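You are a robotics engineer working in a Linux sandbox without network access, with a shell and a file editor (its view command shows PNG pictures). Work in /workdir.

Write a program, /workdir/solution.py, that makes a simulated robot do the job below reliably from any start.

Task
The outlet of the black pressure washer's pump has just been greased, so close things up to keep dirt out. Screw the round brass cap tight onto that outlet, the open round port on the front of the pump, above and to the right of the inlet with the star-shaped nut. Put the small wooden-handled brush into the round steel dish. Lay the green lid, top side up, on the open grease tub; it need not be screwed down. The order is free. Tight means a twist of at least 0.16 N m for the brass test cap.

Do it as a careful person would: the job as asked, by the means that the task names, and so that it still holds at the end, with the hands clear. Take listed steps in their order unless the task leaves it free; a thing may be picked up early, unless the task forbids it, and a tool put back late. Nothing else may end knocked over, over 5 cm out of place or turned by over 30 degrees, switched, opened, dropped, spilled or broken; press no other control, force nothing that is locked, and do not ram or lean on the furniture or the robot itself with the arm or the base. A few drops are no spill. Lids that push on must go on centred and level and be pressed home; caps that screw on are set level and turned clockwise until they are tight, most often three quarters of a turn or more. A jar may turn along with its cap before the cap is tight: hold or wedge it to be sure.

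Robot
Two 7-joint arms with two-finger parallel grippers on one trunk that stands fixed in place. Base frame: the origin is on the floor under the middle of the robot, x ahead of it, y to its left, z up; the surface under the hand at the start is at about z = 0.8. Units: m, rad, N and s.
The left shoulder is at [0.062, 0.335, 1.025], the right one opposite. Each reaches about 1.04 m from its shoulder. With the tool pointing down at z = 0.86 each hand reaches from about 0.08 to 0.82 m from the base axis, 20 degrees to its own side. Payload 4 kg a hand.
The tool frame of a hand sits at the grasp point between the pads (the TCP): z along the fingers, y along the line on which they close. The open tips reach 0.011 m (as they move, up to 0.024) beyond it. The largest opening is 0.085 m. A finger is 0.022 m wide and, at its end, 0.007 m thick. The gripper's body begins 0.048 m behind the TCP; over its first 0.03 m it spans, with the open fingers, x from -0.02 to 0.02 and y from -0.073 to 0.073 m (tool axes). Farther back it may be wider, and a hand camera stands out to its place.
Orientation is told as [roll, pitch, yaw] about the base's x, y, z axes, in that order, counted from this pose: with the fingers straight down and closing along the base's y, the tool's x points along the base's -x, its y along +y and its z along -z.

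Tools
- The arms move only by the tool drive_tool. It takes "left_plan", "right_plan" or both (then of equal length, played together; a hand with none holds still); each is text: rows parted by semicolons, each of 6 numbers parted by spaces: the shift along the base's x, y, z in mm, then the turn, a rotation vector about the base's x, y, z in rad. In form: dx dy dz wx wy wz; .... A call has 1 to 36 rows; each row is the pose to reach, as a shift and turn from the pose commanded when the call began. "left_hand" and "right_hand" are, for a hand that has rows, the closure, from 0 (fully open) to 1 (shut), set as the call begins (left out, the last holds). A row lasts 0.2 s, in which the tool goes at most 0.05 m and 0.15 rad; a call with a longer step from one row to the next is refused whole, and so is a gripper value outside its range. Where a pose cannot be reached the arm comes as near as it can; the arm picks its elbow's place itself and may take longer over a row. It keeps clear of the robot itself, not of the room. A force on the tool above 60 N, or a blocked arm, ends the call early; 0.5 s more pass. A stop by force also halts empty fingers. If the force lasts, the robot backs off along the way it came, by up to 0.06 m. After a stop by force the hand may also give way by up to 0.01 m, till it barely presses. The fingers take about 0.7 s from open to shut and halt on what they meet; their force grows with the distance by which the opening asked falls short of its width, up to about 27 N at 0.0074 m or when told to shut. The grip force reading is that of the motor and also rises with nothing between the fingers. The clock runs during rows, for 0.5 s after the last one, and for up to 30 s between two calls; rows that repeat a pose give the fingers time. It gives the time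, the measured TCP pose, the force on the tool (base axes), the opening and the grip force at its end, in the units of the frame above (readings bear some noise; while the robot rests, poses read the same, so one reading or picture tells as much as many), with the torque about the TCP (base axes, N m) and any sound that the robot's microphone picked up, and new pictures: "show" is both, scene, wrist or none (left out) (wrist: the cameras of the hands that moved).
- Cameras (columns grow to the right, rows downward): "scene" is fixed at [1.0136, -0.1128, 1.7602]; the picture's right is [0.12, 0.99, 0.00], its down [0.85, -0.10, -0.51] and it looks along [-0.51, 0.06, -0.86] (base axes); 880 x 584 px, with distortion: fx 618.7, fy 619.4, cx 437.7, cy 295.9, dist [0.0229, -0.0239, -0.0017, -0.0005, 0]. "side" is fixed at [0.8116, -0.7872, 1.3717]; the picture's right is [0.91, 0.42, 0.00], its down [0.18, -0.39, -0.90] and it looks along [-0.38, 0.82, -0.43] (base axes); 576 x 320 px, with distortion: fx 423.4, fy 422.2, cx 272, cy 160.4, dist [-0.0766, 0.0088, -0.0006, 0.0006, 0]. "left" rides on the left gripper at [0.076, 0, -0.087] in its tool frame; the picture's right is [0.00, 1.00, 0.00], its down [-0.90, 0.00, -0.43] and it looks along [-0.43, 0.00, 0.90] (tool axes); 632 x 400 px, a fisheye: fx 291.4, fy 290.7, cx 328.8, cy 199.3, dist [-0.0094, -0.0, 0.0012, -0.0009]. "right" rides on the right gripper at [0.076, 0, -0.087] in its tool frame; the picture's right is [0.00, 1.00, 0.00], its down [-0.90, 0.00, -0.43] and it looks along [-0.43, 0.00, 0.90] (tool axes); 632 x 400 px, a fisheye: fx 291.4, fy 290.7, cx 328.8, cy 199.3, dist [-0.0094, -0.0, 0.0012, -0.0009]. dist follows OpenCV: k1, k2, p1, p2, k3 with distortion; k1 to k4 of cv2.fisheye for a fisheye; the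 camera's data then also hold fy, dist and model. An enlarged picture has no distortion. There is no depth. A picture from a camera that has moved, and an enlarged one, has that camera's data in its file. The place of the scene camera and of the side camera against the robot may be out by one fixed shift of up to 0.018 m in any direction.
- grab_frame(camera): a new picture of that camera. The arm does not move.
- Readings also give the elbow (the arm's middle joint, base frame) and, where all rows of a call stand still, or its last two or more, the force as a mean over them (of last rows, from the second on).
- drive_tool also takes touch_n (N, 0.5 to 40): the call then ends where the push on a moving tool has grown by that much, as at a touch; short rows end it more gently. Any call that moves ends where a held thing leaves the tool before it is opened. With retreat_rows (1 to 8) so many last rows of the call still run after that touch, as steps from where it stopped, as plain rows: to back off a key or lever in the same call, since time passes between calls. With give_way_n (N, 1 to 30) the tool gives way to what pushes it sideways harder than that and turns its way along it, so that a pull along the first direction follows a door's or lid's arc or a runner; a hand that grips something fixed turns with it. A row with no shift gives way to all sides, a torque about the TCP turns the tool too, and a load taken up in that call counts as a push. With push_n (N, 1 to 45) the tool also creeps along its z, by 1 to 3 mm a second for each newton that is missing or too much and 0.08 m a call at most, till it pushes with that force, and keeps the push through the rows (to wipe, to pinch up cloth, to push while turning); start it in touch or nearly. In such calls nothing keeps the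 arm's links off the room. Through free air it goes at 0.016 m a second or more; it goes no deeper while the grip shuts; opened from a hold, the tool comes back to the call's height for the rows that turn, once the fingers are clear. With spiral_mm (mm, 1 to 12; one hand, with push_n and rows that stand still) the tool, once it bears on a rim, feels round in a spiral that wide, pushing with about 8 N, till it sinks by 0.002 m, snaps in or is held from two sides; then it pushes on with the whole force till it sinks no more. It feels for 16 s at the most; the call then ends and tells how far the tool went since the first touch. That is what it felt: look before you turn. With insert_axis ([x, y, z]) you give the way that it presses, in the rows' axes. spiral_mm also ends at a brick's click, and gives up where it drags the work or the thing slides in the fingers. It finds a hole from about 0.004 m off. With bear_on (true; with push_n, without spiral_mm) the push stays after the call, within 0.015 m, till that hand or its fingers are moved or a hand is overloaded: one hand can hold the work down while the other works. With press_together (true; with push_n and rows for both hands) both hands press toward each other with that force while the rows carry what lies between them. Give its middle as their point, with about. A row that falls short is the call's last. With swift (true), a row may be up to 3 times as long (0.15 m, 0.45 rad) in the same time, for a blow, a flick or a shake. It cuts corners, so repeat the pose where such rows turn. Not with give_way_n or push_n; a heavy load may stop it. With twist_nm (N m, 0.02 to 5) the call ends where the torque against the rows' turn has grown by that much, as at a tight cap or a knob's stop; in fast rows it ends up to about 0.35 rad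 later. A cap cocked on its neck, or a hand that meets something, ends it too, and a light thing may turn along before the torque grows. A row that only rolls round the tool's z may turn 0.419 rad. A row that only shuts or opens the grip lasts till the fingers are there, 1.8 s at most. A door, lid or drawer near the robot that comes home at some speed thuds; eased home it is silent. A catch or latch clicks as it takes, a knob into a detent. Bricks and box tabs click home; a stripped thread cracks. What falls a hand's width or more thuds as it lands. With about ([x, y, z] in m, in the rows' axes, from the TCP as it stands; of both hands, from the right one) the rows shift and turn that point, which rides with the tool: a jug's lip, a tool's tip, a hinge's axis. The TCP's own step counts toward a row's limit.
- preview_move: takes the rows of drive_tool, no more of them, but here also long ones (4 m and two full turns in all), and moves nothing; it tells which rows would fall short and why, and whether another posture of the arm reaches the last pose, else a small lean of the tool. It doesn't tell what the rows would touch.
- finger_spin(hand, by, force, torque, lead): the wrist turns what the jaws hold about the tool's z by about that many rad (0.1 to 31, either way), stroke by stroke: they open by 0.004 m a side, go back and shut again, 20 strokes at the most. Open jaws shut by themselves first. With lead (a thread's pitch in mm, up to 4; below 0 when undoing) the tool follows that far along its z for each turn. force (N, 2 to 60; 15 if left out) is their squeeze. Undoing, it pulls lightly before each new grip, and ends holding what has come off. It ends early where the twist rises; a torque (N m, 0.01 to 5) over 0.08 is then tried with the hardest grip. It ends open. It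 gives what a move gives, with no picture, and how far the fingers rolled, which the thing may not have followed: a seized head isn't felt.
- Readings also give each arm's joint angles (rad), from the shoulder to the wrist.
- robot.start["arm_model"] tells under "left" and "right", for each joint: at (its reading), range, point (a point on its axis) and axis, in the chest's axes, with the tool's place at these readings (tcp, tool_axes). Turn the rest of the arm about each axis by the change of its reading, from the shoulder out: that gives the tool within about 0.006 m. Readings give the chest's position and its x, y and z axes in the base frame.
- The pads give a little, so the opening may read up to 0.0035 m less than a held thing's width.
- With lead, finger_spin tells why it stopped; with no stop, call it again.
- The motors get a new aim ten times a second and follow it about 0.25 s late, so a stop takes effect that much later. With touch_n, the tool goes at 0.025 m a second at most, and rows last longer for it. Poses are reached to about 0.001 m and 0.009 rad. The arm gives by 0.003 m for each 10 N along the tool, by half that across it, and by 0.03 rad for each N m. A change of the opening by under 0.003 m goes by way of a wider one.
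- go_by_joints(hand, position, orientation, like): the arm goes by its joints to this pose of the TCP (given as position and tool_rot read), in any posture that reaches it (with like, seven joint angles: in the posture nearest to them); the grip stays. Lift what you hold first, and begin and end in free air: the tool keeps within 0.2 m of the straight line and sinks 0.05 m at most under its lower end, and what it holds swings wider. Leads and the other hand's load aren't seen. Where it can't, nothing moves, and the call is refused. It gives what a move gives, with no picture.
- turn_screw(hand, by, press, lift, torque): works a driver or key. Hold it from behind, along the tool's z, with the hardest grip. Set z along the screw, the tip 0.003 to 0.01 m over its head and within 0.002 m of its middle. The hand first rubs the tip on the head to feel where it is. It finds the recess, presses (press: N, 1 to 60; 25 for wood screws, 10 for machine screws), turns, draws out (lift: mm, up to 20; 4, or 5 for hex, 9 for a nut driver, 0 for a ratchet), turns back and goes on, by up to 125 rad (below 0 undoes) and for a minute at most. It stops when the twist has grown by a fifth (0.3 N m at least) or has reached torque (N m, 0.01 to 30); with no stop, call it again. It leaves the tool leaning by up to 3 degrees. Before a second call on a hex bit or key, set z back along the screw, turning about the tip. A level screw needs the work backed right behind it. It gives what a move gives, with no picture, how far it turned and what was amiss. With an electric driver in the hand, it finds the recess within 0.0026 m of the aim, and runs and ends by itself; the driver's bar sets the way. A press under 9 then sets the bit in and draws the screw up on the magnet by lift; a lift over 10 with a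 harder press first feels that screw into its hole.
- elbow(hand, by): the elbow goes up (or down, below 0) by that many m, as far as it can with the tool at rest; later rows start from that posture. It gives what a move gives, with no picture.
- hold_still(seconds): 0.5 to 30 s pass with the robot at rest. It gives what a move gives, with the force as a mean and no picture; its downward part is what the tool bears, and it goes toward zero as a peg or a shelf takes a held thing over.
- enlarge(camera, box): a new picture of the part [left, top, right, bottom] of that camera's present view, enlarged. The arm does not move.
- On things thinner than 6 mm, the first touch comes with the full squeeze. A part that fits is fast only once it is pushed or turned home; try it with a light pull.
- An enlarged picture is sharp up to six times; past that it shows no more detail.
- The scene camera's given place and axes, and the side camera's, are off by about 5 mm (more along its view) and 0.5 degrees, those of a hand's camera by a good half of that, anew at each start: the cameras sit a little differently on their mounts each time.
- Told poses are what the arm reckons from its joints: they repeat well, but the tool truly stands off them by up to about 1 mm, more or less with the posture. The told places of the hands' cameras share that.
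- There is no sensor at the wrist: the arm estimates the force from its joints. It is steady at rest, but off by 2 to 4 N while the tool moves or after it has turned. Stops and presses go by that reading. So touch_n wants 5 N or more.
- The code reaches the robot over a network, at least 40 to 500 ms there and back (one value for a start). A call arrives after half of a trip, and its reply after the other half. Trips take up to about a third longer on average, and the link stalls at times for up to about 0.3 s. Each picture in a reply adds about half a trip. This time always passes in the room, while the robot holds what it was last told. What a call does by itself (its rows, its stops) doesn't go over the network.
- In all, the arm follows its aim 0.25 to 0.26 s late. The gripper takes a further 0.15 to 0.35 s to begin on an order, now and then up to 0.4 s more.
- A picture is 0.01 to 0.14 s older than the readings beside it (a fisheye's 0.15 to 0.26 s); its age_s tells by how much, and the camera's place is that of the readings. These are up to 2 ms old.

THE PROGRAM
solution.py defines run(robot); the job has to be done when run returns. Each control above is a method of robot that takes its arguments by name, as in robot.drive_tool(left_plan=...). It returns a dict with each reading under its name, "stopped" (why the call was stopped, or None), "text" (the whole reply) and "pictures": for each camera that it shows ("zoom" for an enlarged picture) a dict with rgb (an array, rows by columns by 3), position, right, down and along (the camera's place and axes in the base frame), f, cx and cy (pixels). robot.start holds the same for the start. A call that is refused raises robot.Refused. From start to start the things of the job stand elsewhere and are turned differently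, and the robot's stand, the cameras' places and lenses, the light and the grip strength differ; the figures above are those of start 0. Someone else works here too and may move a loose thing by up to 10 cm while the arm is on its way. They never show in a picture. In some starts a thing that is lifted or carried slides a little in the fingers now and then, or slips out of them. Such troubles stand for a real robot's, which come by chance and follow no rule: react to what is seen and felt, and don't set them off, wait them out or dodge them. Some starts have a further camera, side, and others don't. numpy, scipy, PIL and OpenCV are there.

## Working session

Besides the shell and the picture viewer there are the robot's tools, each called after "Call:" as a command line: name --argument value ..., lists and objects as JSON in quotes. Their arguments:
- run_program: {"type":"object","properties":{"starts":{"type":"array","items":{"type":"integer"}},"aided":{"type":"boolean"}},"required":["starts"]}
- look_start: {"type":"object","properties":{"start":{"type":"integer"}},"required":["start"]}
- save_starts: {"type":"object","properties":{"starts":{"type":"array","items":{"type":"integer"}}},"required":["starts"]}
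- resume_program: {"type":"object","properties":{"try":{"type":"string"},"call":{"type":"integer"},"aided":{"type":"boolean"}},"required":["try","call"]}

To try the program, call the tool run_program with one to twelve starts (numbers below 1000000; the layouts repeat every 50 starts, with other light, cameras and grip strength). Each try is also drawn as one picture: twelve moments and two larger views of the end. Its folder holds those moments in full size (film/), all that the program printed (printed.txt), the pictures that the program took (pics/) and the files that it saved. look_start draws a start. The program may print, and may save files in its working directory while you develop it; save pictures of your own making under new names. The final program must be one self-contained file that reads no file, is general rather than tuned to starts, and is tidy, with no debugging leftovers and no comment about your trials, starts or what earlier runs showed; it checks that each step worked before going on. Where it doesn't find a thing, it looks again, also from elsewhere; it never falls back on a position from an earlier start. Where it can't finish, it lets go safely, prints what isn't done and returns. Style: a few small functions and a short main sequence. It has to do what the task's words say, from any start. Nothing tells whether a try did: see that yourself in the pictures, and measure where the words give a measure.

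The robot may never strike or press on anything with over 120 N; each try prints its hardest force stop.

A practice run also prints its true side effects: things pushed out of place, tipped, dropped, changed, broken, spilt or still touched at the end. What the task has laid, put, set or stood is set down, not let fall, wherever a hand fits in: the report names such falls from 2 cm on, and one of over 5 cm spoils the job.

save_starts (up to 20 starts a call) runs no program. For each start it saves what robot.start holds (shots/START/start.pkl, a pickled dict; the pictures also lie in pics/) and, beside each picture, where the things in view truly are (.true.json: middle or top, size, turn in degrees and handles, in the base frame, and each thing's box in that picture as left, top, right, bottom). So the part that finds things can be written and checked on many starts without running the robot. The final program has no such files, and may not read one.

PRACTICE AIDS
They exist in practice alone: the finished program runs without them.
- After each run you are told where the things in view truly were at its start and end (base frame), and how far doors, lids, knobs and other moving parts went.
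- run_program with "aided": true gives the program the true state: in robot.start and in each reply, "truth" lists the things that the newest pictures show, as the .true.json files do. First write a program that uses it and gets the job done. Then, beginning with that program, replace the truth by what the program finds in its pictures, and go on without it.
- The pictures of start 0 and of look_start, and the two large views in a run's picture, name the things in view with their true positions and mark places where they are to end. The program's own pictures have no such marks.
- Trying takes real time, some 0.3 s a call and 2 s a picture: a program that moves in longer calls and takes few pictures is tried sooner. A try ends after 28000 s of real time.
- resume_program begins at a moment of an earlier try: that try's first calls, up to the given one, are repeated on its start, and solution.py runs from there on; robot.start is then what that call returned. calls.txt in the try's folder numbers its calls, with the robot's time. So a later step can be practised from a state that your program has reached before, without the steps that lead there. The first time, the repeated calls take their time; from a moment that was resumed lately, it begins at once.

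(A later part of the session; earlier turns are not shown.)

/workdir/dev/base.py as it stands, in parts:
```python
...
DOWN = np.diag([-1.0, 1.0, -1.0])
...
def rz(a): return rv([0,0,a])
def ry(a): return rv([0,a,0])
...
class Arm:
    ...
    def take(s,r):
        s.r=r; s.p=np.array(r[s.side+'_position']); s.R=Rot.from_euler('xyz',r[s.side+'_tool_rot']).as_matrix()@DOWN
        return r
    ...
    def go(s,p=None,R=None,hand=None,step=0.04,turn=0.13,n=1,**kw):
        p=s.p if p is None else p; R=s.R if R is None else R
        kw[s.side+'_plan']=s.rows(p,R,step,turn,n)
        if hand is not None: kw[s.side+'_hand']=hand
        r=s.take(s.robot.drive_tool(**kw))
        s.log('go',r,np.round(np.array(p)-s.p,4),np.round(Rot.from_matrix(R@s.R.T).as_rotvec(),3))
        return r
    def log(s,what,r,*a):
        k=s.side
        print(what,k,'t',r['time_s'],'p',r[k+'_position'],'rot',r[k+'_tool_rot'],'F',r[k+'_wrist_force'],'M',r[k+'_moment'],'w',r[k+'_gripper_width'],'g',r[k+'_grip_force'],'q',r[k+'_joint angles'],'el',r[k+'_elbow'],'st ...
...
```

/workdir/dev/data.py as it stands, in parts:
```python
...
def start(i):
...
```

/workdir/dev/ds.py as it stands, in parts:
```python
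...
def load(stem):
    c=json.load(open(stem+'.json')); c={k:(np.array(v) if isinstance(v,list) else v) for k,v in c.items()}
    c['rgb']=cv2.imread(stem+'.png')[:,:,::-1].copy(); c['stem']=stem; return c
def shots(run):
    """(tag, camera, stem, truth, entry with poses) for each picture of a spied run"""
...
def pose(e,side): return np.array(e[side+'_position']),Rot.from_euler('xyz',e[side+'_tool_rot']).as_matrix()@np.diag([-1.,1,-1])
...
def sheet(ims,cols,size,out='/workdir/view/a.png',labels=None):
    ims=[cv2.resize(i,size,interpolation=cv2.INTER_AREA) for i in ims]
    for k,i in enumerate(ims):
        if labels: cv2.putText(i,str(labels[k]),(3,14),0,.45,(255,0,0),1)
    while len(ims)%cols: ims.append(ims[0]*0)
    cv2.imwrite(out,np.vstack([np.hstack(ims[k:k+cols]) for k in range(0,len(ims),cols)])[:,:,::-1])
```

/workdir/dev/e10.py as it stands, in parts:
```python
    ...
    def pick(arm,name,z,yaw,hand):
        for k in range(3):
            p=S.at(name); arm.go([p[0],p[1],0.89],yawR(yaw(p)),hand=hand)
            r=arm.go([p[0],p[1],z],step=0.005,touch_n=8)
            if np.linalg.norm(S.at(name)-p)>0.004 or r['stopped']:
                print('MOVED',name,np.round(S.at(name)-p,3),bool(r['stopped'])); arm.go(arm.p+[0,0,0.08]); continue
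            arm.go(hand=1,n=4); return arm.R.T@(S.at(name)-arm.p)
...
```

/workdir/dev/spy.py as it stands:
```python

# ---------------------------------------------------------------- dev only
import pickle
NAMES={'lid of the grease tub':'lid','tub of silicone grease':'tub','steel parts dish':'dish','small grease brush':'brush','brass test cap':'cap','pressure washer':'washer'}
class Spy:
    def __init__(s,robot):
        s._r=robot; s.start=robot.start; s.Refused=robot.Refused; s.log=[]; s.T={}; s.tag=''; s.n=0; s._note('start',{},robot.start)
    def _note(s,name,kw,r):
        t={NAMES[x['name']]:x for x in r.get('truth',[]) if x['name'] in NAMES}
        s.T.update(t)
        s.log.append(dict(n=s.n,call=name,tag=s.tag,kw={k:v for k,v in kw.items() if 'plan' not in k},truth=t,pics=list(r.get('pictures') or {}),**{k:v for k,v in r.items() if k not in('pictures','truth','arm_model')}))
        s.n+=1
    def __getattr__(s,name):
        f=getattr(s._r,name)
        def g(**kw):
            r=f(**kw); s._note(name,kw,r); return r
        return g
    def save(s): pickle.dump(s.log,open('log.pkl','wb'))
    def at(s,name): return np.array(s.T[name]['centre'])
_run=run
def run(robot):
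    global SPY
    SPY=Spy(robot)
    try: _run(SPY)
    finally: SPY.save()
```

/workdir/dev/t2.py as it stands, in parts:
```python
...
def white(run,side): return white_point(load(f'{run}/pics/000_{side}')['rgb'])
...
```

View /workdir/view/a.png

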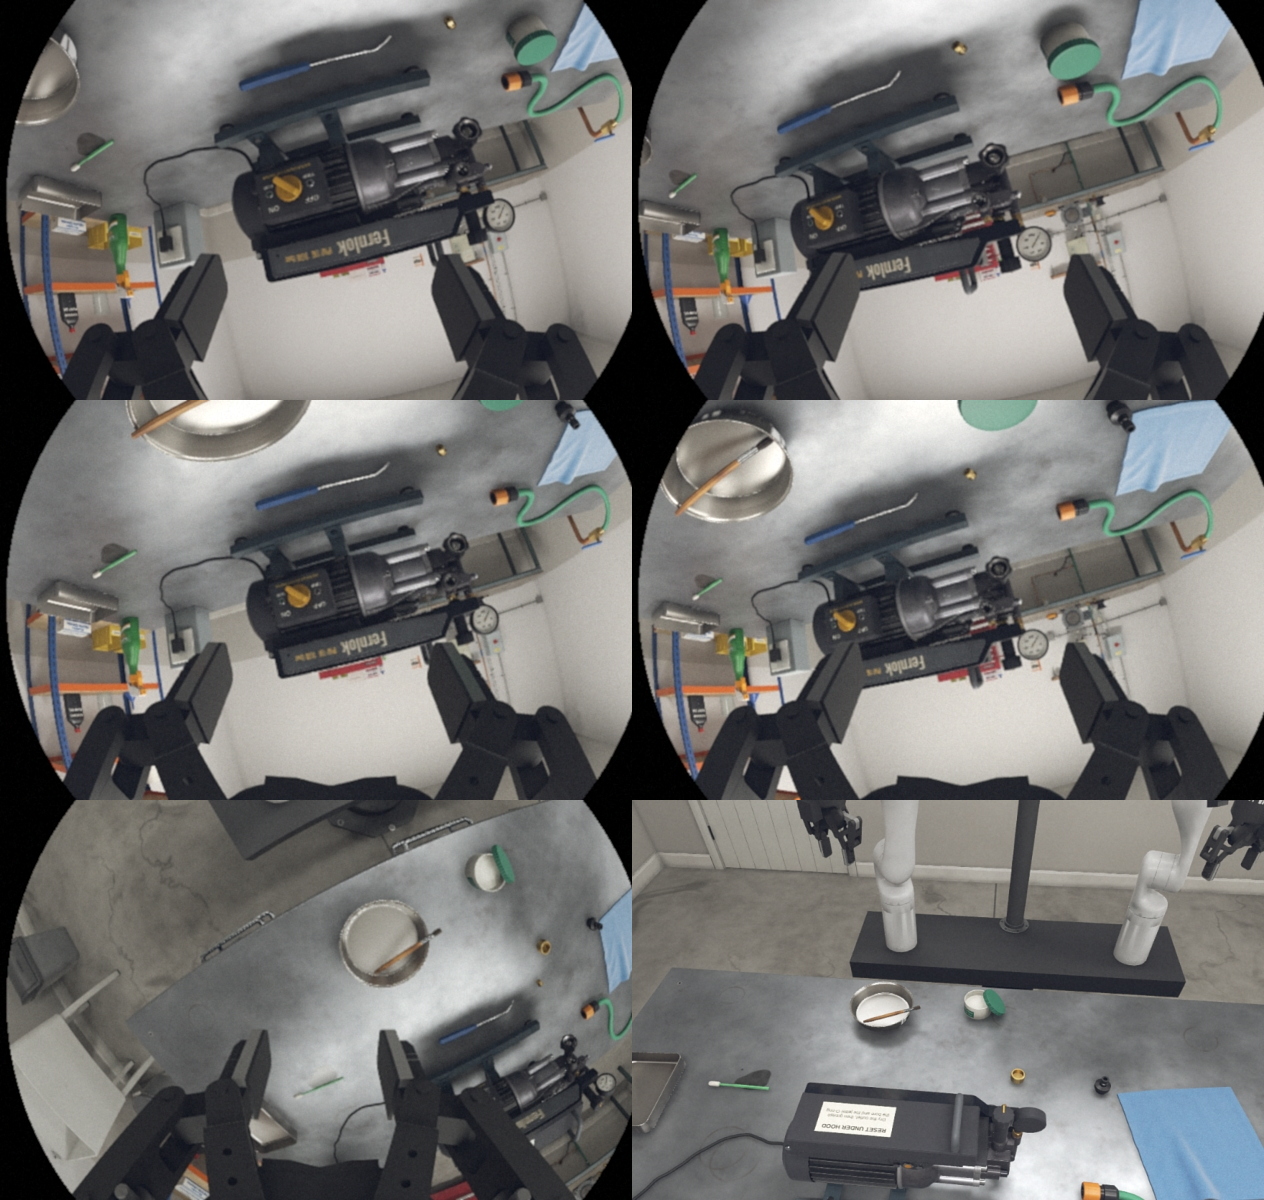

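```bash
cd /workdir/dev; cat > v3.py <<'E'
from collections import namedtuple

import cv2
import numpy as np
from scipy import ndimage
from scipy.spatial.transform import Rotation

X, Y, Z = np.eye(3)
BENCH = 0.80
Pose = namedtuple("Pose", "centre axis score")
Shape = namedtuple("Shape", "size colour inside outside outline rests")


def unit(v):
    return v / (np.linalg.norm(v, axis=-1, keepdims=True) + 1e-12)


def arc(radius, height=0.0, span=np.pi):
    t = np.linspace(-span, span, 24) * 23 / 24
    return np.c_[radius * np.cos(t), radius * np.sin(t), np.full(24, height)]


def flanks(radius, start, end):
    return [np.linspace([0, side, start], [0, side, end], 24) for side in (-radius, radius)]


def leaning(height, degrees, ways):
    tilt = np.radians(degrees)
    return [(height, np.array([np.sin(tilt) * np.cos(a), np.sin(tilt) * np.sin(a), np.cos(tilt)]))
            for a in np.arange(ways) * 2 * np.pi / ways]


SHAPES = dict(
    lid=Shape(0.035, "green", [arc(0.012), arc(0.028)], [arc(0.047)], [arc(0.035), arc(0.035), arc(0.036, -0.011, 0.9)],
              [(0.011, Z), (0.044, Z), *leaning(0.033, 45, 8)]),
    tub=Shape(0.033, "pale", [arc(0.02, -0.005), arc(0.0318)], [], [arc(0.0326), arc(0.0309)], [(0.04, Z)]),
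    dish=Shape(0.05, "grey", [arc(0.05, -0.03)], [], [arc(0.075), arc(0.0711), arc(0.0645, -0.03)], [(0.042, Z)]),
    cap=Shape(0.015, "brass", [arc(0.015, 0, 1.1), arc(0.0135, 0.009)], [arc(0.026)],
              [arc(0.0133, 0.0095), arc(0.015, 0.0078), arc(0.015, -0.0078, 1.3), *flanks(0.015, -0.007, 0.007)],
              [(0.0095, Z), *leaning(0.015, 90, 8)]),
    brush=Shape(0.02, "wood", flanks(0.001, -0.062, 0.026), [*flanks(0.01, -0.06, 0.03), *flanks(0.001, 0.031, 0.05)],
                [*flanks(0.004, -0.04, 0.026), *flanks(0.0037, 0.03, 0.066)],
                [*leaning(0.0045, 90, 48), *leaning(0.033, 90, 48)]),
    gauge=Shape(0.025, "pale", [arc(0.009), arc(0.018)], [arc(0.026)], [arc(0.0235)], [(0.232, -X)]),
    outlet=Shape(0.011, "grey", [arc(0.01)], [], [arc(0.0086), arc(0.0109)], []),
)


def project(pic, points):
    view = np.array([pic["right"], pic["down"], pic["along"]])
    x, y, z = np.moveaxis(((points - pic["position"]) @ view.T).astype(np.float32), -1, 0)
    k = np.float32(pic.get("dist", np.zeros(5)))
    r = np.hypot(x, y) + 1e-9
    if pic.get("model") == "fisheye":
        t = np.arctan2(r, z)
        scale = t * (1 + t * t * (k[0] + t * t * (k[1] + t * t * (k[2] + t * t * k[3])))) / r
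    else:
        t = r / np.maximum(z, 1e-3)
        t2 = np.minimum(t * t, 1)
        scale = t * (1 + t2 * (k[0] + t2 * k[1])) / r
    return np.stack([pic["f"] * x * scale + pic["cx"], pic.get("fy", pic["f"]) * y * scale + pic["cy"]], -1)


def lookup(image, pixels):
    return cv2.remap(image, pixels.astype(np.float32), None, cv2.INTER_LINEAR)


def white_point(rgb):
    rgb = rgb.reshape(-1, 3).astype(np.float32)
    grey = rgb[(rgb.min(1) > 40) & (rgb.max(1) < 250) & (rgb.max(1) < 1.3 * rgb.min(1))]
    return np.median(grey / grey.mean(1, keepdims=True), 0)


def analysed(pic, white):
    rgb = np.minimum(pic["rgb"] / white, 255 / white.max()).astype(np.float32)
    gy, gx = np.gradient(cv2.GaussianBlur(np.sqrt(rgb + 10), (0, 0), 1.0), axis=(0, 1))
    power = (gx * gx + gy * gy).sum(-1)
    edges = np.dstack([(gx * gx - gy * gy).sum(-1), (2 * gx * gy).sum(-1)])
    r, g, b = np.moveaxis(cv2.GaussianBlur(rgb, (0, 0), 0.8), -1, 0)
    green, warm = np.minimum(g - r, 2.5 * (g - b)) / (g + 20), (r - b) / (r + b + 20)
    masks = dict(green=green > 0.06, brass=(warm > 0.12) & (g > 0.7 * r), wood=(warm > 0.12) & (g < 0.85 * r),
                 pale=(green < 0.06) & (abs(warm) < 0.15) & (g > 70), grey=(green < 0.06) & (abs(warm) < 0.2))
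    return dict(pic, edges=edges / (power + 8 * np.median(power) + 0.003)[..., None],
                **{colour: mask.astype(np.float32) for colour, mask in masks.items()})


def frames(pic, centres, axes):
    side = unit(np.cross(axes, pic["position"] - centres))
    return np.stack([np.cross(side, axes), side, np.broadcast_to(axes, side.shape)], -2)


def agreement(pic, shape, centres, axes, blur):
    """How well a picture shows the shape's outline and colour at each of the poses."""
    curves = np.array([*shape.outline, *shape.inside, *shape.outside])
    pixels = project(pic, centres[:, None] + curves.reshape(-1, 3) @ frames(pic, centres, axes))
    outline, inside, outside = np.split(pixels, 24 * np.cumsum([len(shape.outline), len(shape.inside)]), 1)
    dx, dy = unit(np.gradient(outline.reshape(-1, 24, 2), axis=1)).reshape(len(centres), -1, 2).transpose(2, 0, 1)
    sigma = max(0.6, blur * pic["f"] / np.linalg.norm(centres.mean(0) - pic["position"]))
    edges = lookup(cv2.GaussianBlur(pic["edges"], (0, 0), sigma), outline)
    along = (edges[..., 0] * (dy * dy - dx * dx) - edges[..., 1] * 2 * dx * dy).mean(1)
    colour = lookup(pic[shape.colour], inside).mean(1)
    if shape.outside:
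        colour *= 1 - lookup(pic[shape.colour], outside).mean(1)
    return along * (0.05 + 0.95 * colour)


def fit(pictures, name, centre, axis, reach, tilt=0.0, n=12000):
    shape, rng = SHAPES[name], np.random.default_rng(0)
    limit = np.r_[np.broadcast_to(reach, 3), tilt, tilt, tilt]
    tries = rng.uniform(-limit, limit, (n, 6))
    for blur in np.geomspace(shape.size / 10, shape.size / 300, 24):
        centres, axes = centre + tries[:, :3], Rotation.from_rotvec(np.cross(axis, tries[:, 3:])).apply(axis)
        scores = np.mean([agreement(pic, shape, centres, axes, blur) for pic in pictures], 0)
        best = tries[np.argsort(scores)[-50:]]
        a, b, c = rng.choice(best, (3, 600))
        jitter = rng.normal(0, blur / 2, a.shape) / [1, 1, 1, shape.size, shape.size, shape.size]
        tries = np.r_[best, np.clip(a + 0.5 * (b - c) + jitter, -limit, limit)]
    i = scores.argmax()
    return Pose(centres[i], axes[i], scores[i])


def votes(pictures, name, cells, step):
    shape = SHAPES[name]
    total, views = 0, 0.5
    for pic in pictures:
        best = np.zeros(cells.shape[:2])
        near_colour = cv2.dilate(pic[shape.colour], np.ones((3, 3)))
        for height, axis in shape.rests:
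            centres = cells + height * Z
            hits = np.argwhere(lookup(near_colour, project(pic, centres)) > 0.5)
            for k in range(0, len(hits), 8000):
                i, j = hits[k:k + 8000].T
                best[i, j] = np.maximum(best[i, j], agreement(pic, shape, centres[i, j], axis, step / 2))
        total = total + ndimage.maximum_filter(best, round(0.026 / step))
        views = views + lookup(np.ones_like(near_colour), project(pic, cells))
    return ndimage.gaussian_filter(total / views, 0.005 / step)
E
cat > t6.py <<'E'
import sys,time; sys.path.insert(0,'/workdir/dev')
from v3 import *; from data import *
for name in sys.argv[1].split(','):
    step=SHAPES[name].size/7
    x,y=np.mgrid[0.2:0.8:step,-0.65:0.65:step]; cells=np.dstack([x,y,0*x+BENCH])
    out=[]; t=time.time()
    for i in range(0,40,int(sys.argv[2])):
        s,P,T=start(i); pics=[analysed(p,white_point(p['rgb'])) for p in s['pictures'].values()]
        tot=votes(pics,name,cells,step); d=np.linalg.norm(cells[...,:2]-P[name][:2],axis=-1)
        far=d>(0.09 if name=='brush' else 0.06); j=np.unravel_index(tot.argmax(),tot.shape); jf=np.unravel_index((tot*far).argmax(),tot.shape)
        out.append((tot[d<.03].max()/tot[far].max(),i,tot[d<.03].max(),tot[far].max(),d[j],cells[jf][:2].round(2)))
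    out.sort(key=lambda o:o[0])
    print(name,'%.1fs'%((time.time()-t)/len(out)),'maxerr %.3f'%max(o[4] for o in out),'min true %.2f'%min(o[2] for o in out),'max false %.2f'%max(o[3] for o in out))
    for o in out[:3]: print('  %.2f start %d true %.2f false %.2f err %.3f'%o[:5],o[5])
E
export OMP_NUM_THREADS=1; (python t6.py lid,tub,dish 3 > /tmp/a.txt &  python t6.py cap,brush 3 > /tmp/b.txt; wait); cat /tmp/a.txt /tmp/b.txt
```

```text
lid 0.9s maxerr 0.013 min true 0.52 max false 0.25
  2.16 start 21 true 0.53 false 0.25 err 0.004 [0.44 0.25]
  2.65 start 9 true 0.54 false 0.20 err 0.004 [0.48 0.18]
  2.86 start 15 true 0.57 false 0.20 err 0.002 [0.43 0.38]
tub 1.8s maxerr 0.012 min true 0.38 max false 0.32
  1.67 start 21 true 0.53 false 0.32 err 0.011 [ 0.8  -0.14]
  1.68 start 33 true 0.38 false 0.22 err 0.009 [ 0.8  -0.09]
  1.73 start 3 true 0.48 false 0.28 err 0.009 [ 0.46 -0.17]
dish 1.2s maxerr 0.010 min true 0.36 max false 0.20
  2.08 start 3 true 0.41 false 0.20 err 0.007 [ 0.67 -0.64]
  2.44 start 15 true 0.41 false 0.17 err 0.010 [ 0.67 -0.64]
  2.48 start 33 true 0.39 false 0.16 err 0.010 [0.71 0.29]
cap 1.6s maxerr 0.012 min true 0.22 max false 0.20
  1.90 start 3 true 0.33 false 0.17 err 0.008 [ 0.74 -0.64]
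  2.10 start 6 true 0.43 false 0.20 err 0.004 [0.78 0.13]
  3.07 start 27 true 0.22 false 0.07 err 0.009 [ 0.75 -0.57]
brush 5.3s maxerr 0.020 min true 0.27 max false 0.17
  2.59 start 21 true 0.27 false 0.10 err 0.020 [0.79 0.14]
  2.67 start 33 true 0.45 false 0.17 err 0.005 [0.79 0.18]
  2.95 start 39 true 0.33 false 0.11 err 0.003 [ 0.27 -0.01]
```

```bash
cd /workdir/dev; cat > t2.py <<'E'
import sys,time,os; sys.path.insert(0,'/workdir/dev'); os.chdir('/workdir')
import v3
from v3 import *; from ds import *
import functools
np.set_printoptions(linewidth=250,suppress=True)
@functools.lru_cache(None)
def white(run,side): return white_point(load(f'{run}/pics/000_{side}')['rgb'])
def get(s,side):
    c=load(s[2]); return analysed(c,white(s[2].split('/pics')[0],side))
def draw(c,name,p):
    im=c['rgb'].copy(); sh=SHAPES[name]; F=frames(c,p.centre[None],p.axis[None])[0]
    for o in sh.outline:
        for u,v in project(c,p.centre+o@F): cv2.circle(im,(int(round(u*8)),int(round(v*8))),20,(255,0,0),-1,shift=3)
    return im
def profile(c,p,radii,heights,span=np.pi):
    cc=dict(c,grey=np.ones_like(c['grey']))
    return np.array([[agreement(cc,Shape(0,'grey',[arc(r,h)],[],[arc(r,h,span)],0),p.centre[None],p.axis[None],0)[0] for r in radii] for h in heights])
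def show(out,radii,heights):
    print('      ',np.round(np.array(radii)*1e4).astype(int))
    for h,row in zip(heights,np.mean(out,0)): print('%6.1f'%(h*1000),np.round(row*100).astype(int))
TOP=dict(lid=0.0055,tub=0.02,dish=0.021,cap=0,brush=0)
E
cat > t7.py <<'E'
from t2 import *
for run in sorted(glob.glob('runs/013*')):
    S=[s for s in shots(run) if s[0]=='park'][-3:]
    pics=[get(s,s[1]) for s in S]; T=S[-1][3]; o=[run[-2:]]
    for name in ('lid','tub','dish','cap','brush'):
        step=SHAPES[name].size/7
        x,y=np.mgrid[0.2:0.8:step,-0.65:0.65:step]; cells=np.dstack([x,y,0*x+BENCH])
        P=np.array(T[name]['centre']); tot=votes(pics,name,cells,step); d=np.linalg.norm(cells[...,:2]-P[:2],axis=-1)
        far=d>(0.09 if name=='brush' else 0.06); j=np.unravel_index(tot.argmax(),tot.shape)
        o.append('%s z%.3f t%3d %.2f/%.2f e%.3f'%(name,P[2],T[name]['tilt'],tot[d<.03].max(initial=0),tot[far].max(),d[j]))
    print(' | '.join(o))
E
cat > t8.py <<'E'
from t2 import *
ims=[]
for name,tags,side,reach,tilt in (('lid',['lid-hover','lid-down','lid-done','lid-fallen'],'left',0.03,1.0),('tub',['tub-hover'],'left',[0.02,.02,.008],0),('dish',['dish-hover'],'right',[0.02,.02,.008],0),('cap',['cap-hover','cap-down'],'right',[0.012,.012,.008],0)):
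  for tag in tags:
    errs=[];sc=[];tl=[];t=time.time()
    for s in pick('runs/01[23]*',[tag],['zoom']):
        c=get(s,side); P=np.array(s[3][name]['centre'])+Z*TOP[name]; tp,R=pose(s[4],side)
        if np.linalg.norm((tp-P)[:2])>0.04: continue
        p=fit([c],name,P+[0.004,-0.003,0],Z,reach,tilt); errs.append((p.centre-P)@R*1000); sc.append(p.score); tl.append(np.degrees(np.arccos(min(1,p.axis[2])))-s[3][name]['tilt']*(name=='lid'))
        if len(errs)<=3: ims.append(draw(c,name,p))
    print(tag,'t%.1f'%((time.time()-t)/len(errs)),'mean',np.mean(errs,0).round(1),'sd',np.std(errs,0).round(1),'score',np.round([min(sc),np.mean(sc)],2),'tilt',np.round(tl,1).tolist())
sheet(ims,6,(260,260))
E
export OMP_NUM_THREADS=1; (python t7.py > /tmp/a.txt 2>&1 &  python t8.py > /tmp/b.txt 2>&1; wait); cat /tmp/a.txt /tmp/b.txt
```

```text
10 | lid z0.830 t 48 0.32/0.12 e0.013 | tub z0.820 t  0 0.29/0.22 e0.009 | dish z0.821 t  0 0.31/0.14 e0.012 | cap z0.809 t180 0.35/0.11 e0.014 | brush z0.836 t 84 0.36/0.11 e0.013
11 | lid z0.828 t 44 0.30/0.09 e0.004 | tub z0.820 t  0 0.26/0.21 e0.008 | dish z0.821 t  0 0.28/0.16 e0.010 | cap z0.815 t 90 0.32/0.06 e0.004 | brush z0.804 t113 0.38/0.16 e0.016
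12 | lid z0.829 t 46 0.39/0.17 e0.004 | tub z0.820 t  0 0.27/0.27 e0.007 | dish z0.821 t  0 0.40/0.17 e0.009 | cap z0.965 t 90 0.06/0.06 e0.042 | brush z0.804 t113 0.44/0.11 e0.015
13 | lid z0.832 t 55 0.32/0.13 e0.008 | tub z0.820 t  0 0.27/0.29 e0.220 | dish z0.821 t  0 0.38/0.15 e0.007 | cap z0.809 t  0 0.37/0.09 e0.005 | brush z0.837 t 16 0.29/0.11 e0.013
14 | lid z0.829 t 44 0.32/0.13 e0.004 | tub z0.820 t  0 0.33/0.25 e0.002 | dish z0.821 t  0 0.36/0.14 e0.008 | cap z0.817 t111 0.25/0.06 e0.006 | brush z0.835 t 16 0.44/0.07 e0.004
15 | lid z0.829 t 45 0.42/0.11 e0.004 | tub z0.820 t  0 0.24/0.23 e0.006 | dish z0.821 t  0 0.36/0.12 e0.002 | cap z0.809 t180 0.40/0.11 e0.002 | brush z0.834 t116 0.29/0.10 e0.008
16 | lid z0.831 t 51 0.42/0.09 e0.003 | tub z0.820 t  0 0.24/0.31 e0.440 | dish z0.821 t  0 0.28/0.15 e0.012 | cap z0.809 t  0 0.40/0.06 e0.006 | brush z0.835 t 26 0.29/0.08 e0.013
17 | lid z0.829 t 45 0.35/0.27 e0.001 | tub z0.820 t  0 0.26/0.23 e0.007 | dish z0.821 t  0 0.32/0.14 e0.012 | cap z0.814 t 90 0.26/0.24 e0.004 | brush z0.804 t157 0.50/0.13 e0.005
18 | lid z0.829 t 44 0.32/0.09 e0.005 | tub z0.820 t  0 0.34/0.22 e0.008 | dish z0.821 t  0 0.30/0.14 e0.007 | cap z0.815 t 90 0.29/0.06 e0.001 | brush z0.834 t 26 0.35/0.21 e0.002
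19 | lid z0.828 t 43 0.35/0.11 e0.013 | tub z0.820 t  0 0.22/0.25 e0.322 | dish z0.821 t  0 0.25/0.14 e0.011 | cap z0.931 t 62 0.00/0.04 e0.210 | brush z0.804 t 23 0.35/0.12 e0.026
lid-hover t0.8 mean [3.7 0.9 0.1] sd [2.7 2.3 4.4] score [0.65 0.78] tilt [1.4, 1.0, 22.4, 18.2, 19.6, 24.4, 26.6, 24.0, 0.5, 1.3, 26.4, 0.3, 0.2, 25.6, 26.2, 1.1, 28.2, 0.7, 0.6]
lid-down t0.7 mean [ 1.8 -0.2  5.7] sd [2.1 2.6 8.8] score [0.5  0.64] tilt [29.0, 0.8, 1.3, 41.5, 1.5, 0.6, 40.3, 40.3, 1.2]
lid-done t0.6 mean [1.3 0.2 0.6] sd [2.1 2.3 3. ] score [0.77 0.84] tilt [1.4, 1.5, 3.4, 0.7, 1.2, 2.1, 2.1, 0.7]
lid-fallen t0.7 mean [-1.3  3.5  2.9] sd [1.9 2.7 4.1] score [0.69 0.79] tilt [-1.3, -0.4, -0.1, -0.8, -0.2, -0.1, -0.0, 1.0, 1.3, -0.8]
tub-hover t0.5 mean [ 2.6 -0.1  3.5] sd [2.1 2.4 4.4] score [0.3  0.37] tilt [0.0, 0.0, 0.0, 0.0, 0.0, 0.0, 0.0, 0.0]
dish-hover t0.4 mean [-0.9  0.2  0.2] sd [2.  2.2 4.1] score [0.61 0.65] tilt [0.0, 0.0, 0.0, 0.0, 0.0, 0.0, 0.0, 0.0, 0.0]
cap-hover t0.7 mean [-0.   0.2 -2.3] sd [2.8 1.9 3.5] score [0.3  0.49] tilt [0.0, 0.0, 0.0, 0.0, 0.0, 0.0, 0.0, 0.0, 0.0, 0.0, 0.0, 0.0, 0.0, 0.0, 0.0, 0.0]
cap-down t0.7 mean [ 0.9 -0.2 -3. ] sd [2.2 1.5 3.1] score [0.25 0.44] tilt [0.0, 0.0, 0.0, 0.0, 0.0, 0.0, 0.0, 0.0]
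```

View /workdir/view/a.png

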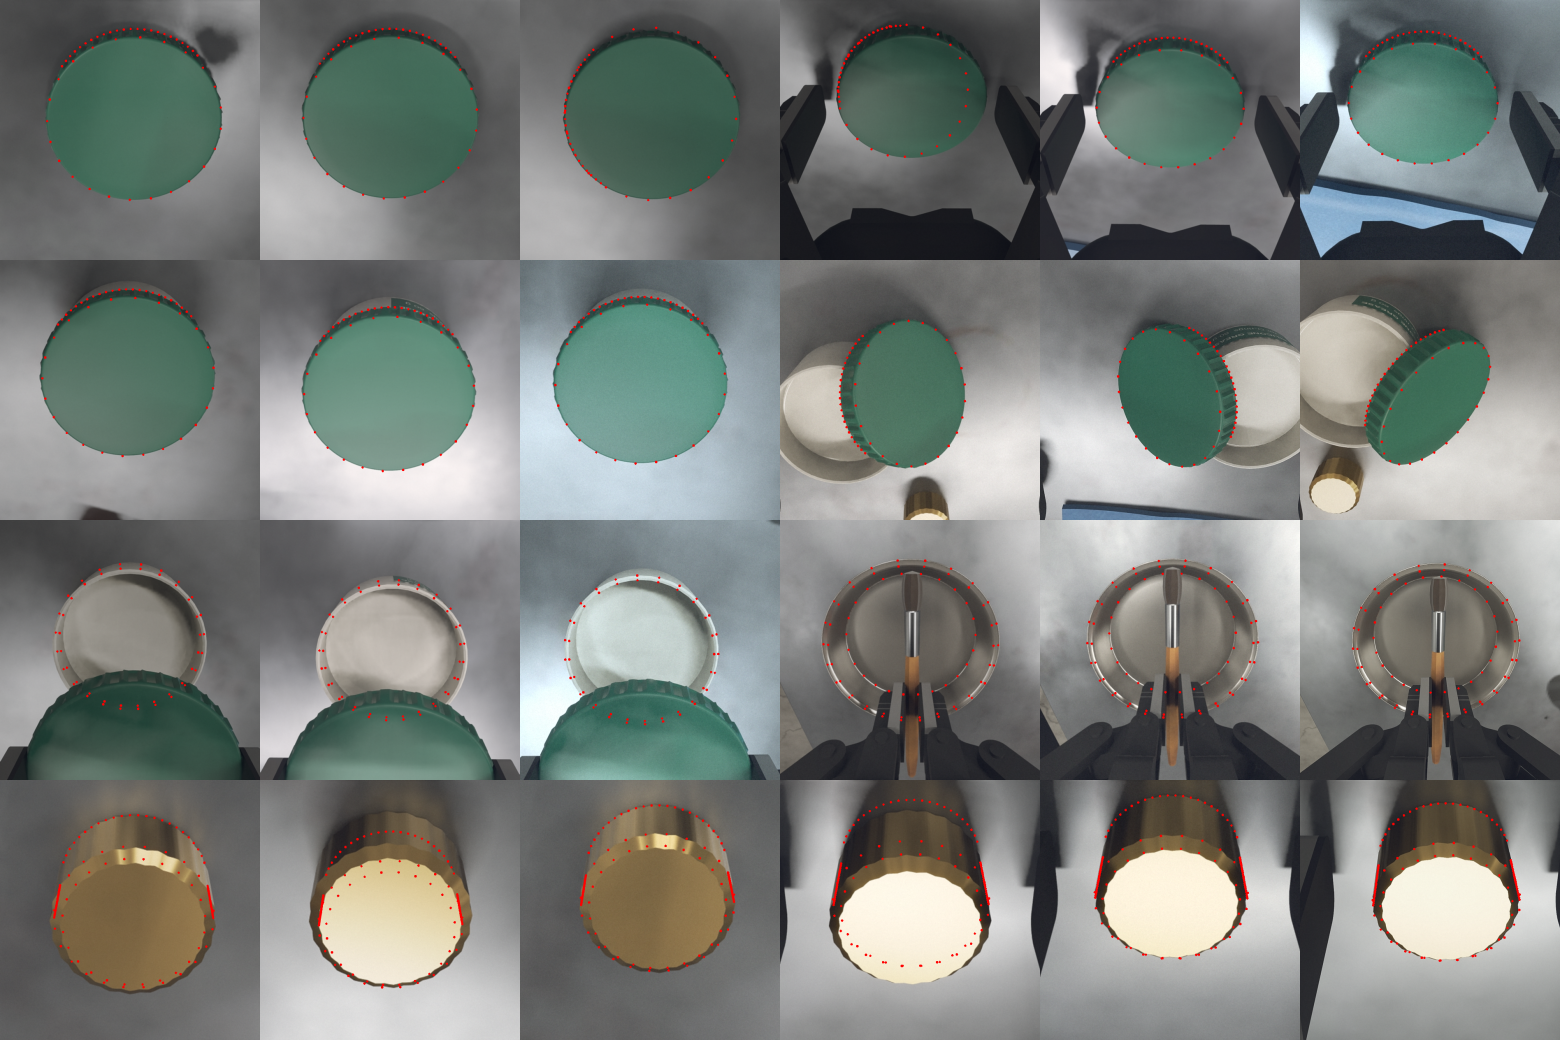

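```bash
cd /workdir/dev; cat > t5.py <<'E'
from t2 import *
def prof(tags,name,side,top,r0,radii,heights,span=np.pi,n=18,bright=False):
    v3.SHAPES['x']=Shape(r0,'grey',[arc(r0*.7,0)],[],[arc(r0,0)],0)
    out=[];out2=[];errs=[]
    for s in pick('runs/01[23]*',tags,['zoom'])[:n]:
        c=get(s,side); tp,R=pose(s[4],side); c['grey'][:]=1
        P=np.array(s[3][name]['centre'])+top
        if bright:
            m=(c['rgb'].min(-1)>170).astype(np.float32)
            if m[300:330,300:330].mean()<.9: continue
            c2=analysed(dict(c,rgb=np.dstack([m*200+np.random.rand(*m.shape)]*3)),np.ones(3)); c2['grey'][:]=1
        p=fit([c2],'x',P,Z,0.009,0,8000); errs.append(np.r_[(p.centre-P)@R*1000,p.score,int(s[2].split('start')[1].split('/')[0]),np.linalg.norm(c['position']-P)*1000])
        out.append(profile(c,p,radii,heights,1.0))
    print(np.round(errs,1).T); show(out,radii,heights)
prof(['cap-hover','cap-down'],'cap','right',Z*.0095,.0133,np.arange(.012,.0165,.0002),[0,-.001,-.0015,-.002,-.0025,-.003,-.015,-.016,-.017,-.018,-.019],bright=True,n=30)
for s in pick('runs/012*',['dish-hover'],['zoom']):
    c=get(s,'right'); P=np.array(s[3]['dish']['centre'])+Z*.021; tp,R=pose(s[4],'right'); p=fit([c],'dish',P,Z,0.01); print(s[2][5:16],((p.centre-P)@R*1000).round(1))
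E
python t5.py; python -c "
import pickle;L=pickle.load(open('/workdir/runs/012_start3/log.pkl','rb'))
for k,v in L[0]['truth'].items(): print(k,{a:b for a,b in v.items() if a not in('box',)})"
```

```text
[[  0.2   0.3   0.9   1.8  -1.8  -2.7   1.3   1.2  -3.2  -3.5  -3.1  -3.1  -2.6  -5.4  -5.1]
 [ -0.2  -0.3   0.7  -0.2   2.6   3.   -2.8  -2.6  -0.3  -0.    1.2   0.5  -1.4  -1.9  -1.4]
 [ -7.   -9.   -1.9  -3.8   0.8   0.1   2.5   0.6   2.9   2.1   1.1  -0.6   0.6   7.4   6.1]
 [  0.5   0.8   0.9   0.9   0.6   0.9   0.9   0.8   0.9   0.9   0.8   0.8   0.9   0.9   0.9]
 [  2.    2.    3.    3.    4.    4.    5.    5.    6.    6.    7.    7.    8.    9.    9. ]
 [167.5 122.1 166.4 122.5 166.6 121.9 166.5 122.5 166.7 122.7 166.1 122.4 122.9 167.6 122.7]]
       [120 122 124 126 128 130 132 134 136 138 140 142 144 146 148 150 152 154 156 158 160 162 164]
   0.0 [  1   1   1   1  10  42  73  73  44  15  -1  -8 -12 -14 -14 -15 -14 -11  -3  12  28  35  29]
  -1.0 [  2   9  24  49  70  64  38  12  -3  -9 -11 -12 -14 -14 -14 -14  -9  10  36  46  35  20   6]
  -1.5 [ 15  31  50  62  57  35  12  -2  -8 -12 -12 -14 -14 -13 -13 -10   8  39  50  35  17   3  -4]
  -2.0 [ 35  48  54  49  34  13   0  -7 -11 -12 -13 -14 -13 -13 -10   9  40  54  36  13   0  -4  -4]
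  -2.5 [ 43  47  43  31  14   1  -7 -10 -12 -11 -12 -12 -12  -6  14  40  53  35  11  -3  -4  -5  -4]
  -3.0 [ 42  37  27  14   2  -5 -10 -11 -12 -11 -11 -10  -1  18  40  49  32  11  -2  -6  -5  -4  -4]
 -15.0 [-4 -6 -7 -7 -8 -8 -8 -6 -7 -7 -7 -7 -7 -7 -7 -7 -7 -6 -7 -5  2 13 25]
 -16.0 [-5 -6 -8 -7 -6 -6 -7 -7 -7 -8 -7 -7 -7 -6 -6 -7 -7 -7 -4  7 24 37 42]
 -17.0 [-7 -7 -6 -7 -8 -6 -6 -7 -8 -8 -7 -6 -7 -8 -8 -8 -7  0 19 36 43 46 41]
 -18.0 [-7 -7 -7 -7 -7 -6 -6 -7 -7 -7 -7 -7 -7 -7 -6 -2 16 36 45 48 42 34 27]
 -19.0 [-7 -7 -8 -7 -7 -8 -7 -7 -7 -8 -7 -7 -5  0 13 31 46 49 41 33 26 21 19]
012_start2/ [ 1.4  0.3 -8.9]
012_start3/ [ 0.9  1.5 -3. ]
012_start4/ [-1.3  4.5  0.2]
012_start5/ [ 2.2 -1.8  3.7]
012_start6/ [-3.6  0.5  3.5]
012_start7/ [-0.3  2.6 -0.9]
012_start8/ [-1.4 -1.   0.1]
012_start8/ [-1.6 -2.1 -1.3]
012_start9/ [-4.  -2.5  7. ]
brush {'name': 'small grease brush', 'centre': [0.586, -0.135, 0.804], 'size': [0.14, 0.009, 0.009], 'yaw': 82.0, 'tilt': 23, 'foot_top_z': [0.798, 0.811]}
washer {'name': 'pressure washer', 'centre': [0.824, -0.125, 0.929], 'size': [0.403, 0.258, 0.17], 'yaw': -90.0, 'tilt': 90, 'foot_top_z': [0.8, 1.057]}
lid {'name': 'lid of the grease tub', 'centre': [0.444, 0.291, 0.805], 'size': [0.072, 0.071, 0.011], 'yaw': -179.0, 'tilt': 0, 'foot_top_z': [0.8, 0.811]}
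tub {'name': 'tub of silicone grease', 'centre': [0.513, 0.072, 0.82], 'size': [0.066, 0.066, 0.04], 'yaw': -127.0, 'tilt': 0, 'foot_top_z': [0.8, 0.84]}
dish {'name': 'steel parts dish', 'centre': [0.459, -0.19, 0.821], 'size': [0.15, 0.146, 0.042], 'yaw': 172.0, 'tilt': 0, 'foot_top_z': [0.8, 0.842]}
cap {'name': 'brass test cap', 'centre': [0.47, -0.02, 0.809], 'size': [0.03, 0.03, 0.019], 'yaw': -90.0, 'tilt': 0, 'foot_top_z': [0.8, 0.819]}
```

```bash
cd /workdir/dev; cat > e11.py <<'E'
def run(robot):
    A=Arm(robot,'right'); L=Arm(robot,'left'); A.log=L.log=lambda *a:None
    S=robot
    def yawR(a): return rz(a)@DOWN
    def look(arm,tag,P,half):
        S.tag=tag
        c0=robot.start['pictures'][arm.side]; B=Arm(robot,arm.side); Q=arm.R@B.R.T
        c=dict(c0,position=arm.p+Q@(c0['position']-B.p),**{k:Q@c0[k] for k in ('right','down','along')})
        u,v=project(c,P); h=c['f']*half/np.linalg.norm(P-c['position'])
        robot.enlarge(camera=arm.side,box=[int(max(0,u-h)),int(max(0,v-h)),int(min(632,u+h)),int(min(400,v+h))])
        S.tag=''
    def az(arm,p): return np.arctan2(p[1]-(0.335 if arm is L else -0.335),p[0]-0.062)
    def park(arm):
        s=1 if arm is L else -1
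        arm.take(robot.go_by_joints(hand=arm.side,position=[0.45,0.4*s,1.15],orientation=[0,0,0.6*s],like=[0,0.3,0,1.3,0,1.55,2.5]))
    def series(arm,name,P,R,back,half):
        for d in ([0,0,-back-.07],[0,.045,-back],[0,-.045,-back],[0,0,-back]):
            arm.go(P+R@np.array(d),R,hand=0); look(arm,'cal-'+name,P,half)
    park(A); park(L)
    for name,up,half in (('tub',.02,.05),('lid',.0055,.05)):
        P=S.at(name)+[0,0,up]; series(L,name,P,yawR(az(L,P)+0.9),0.06,half)
    park(L)
    for name,up,half in (('dish',.021,.095),('brush',0,.09),('cap',0,.03)):
        P=S.at(name)+[0,0,up]; yaw=az(A,P)-0.9
        series(A,name,P,yawR(yaw),0.07,half)
    O=S.at('washer')+[-.074,.1235,.036]; H=ry(-np.pi/2)@yawR(-1.57)
    A.go([0.45,-0.1,1.05],ry(-0.9)@yawR(-0.8))
    series(A,'gauge',O+[.05,.0535,.067],H,0.14,.05)
    series(A,'outlet',O,H,0.05,.024)
    A.go(O-[.15,0,0])
E
cat base.py cam.py e11.py spy.py > ../solution.py
```

```text
(no output)
```

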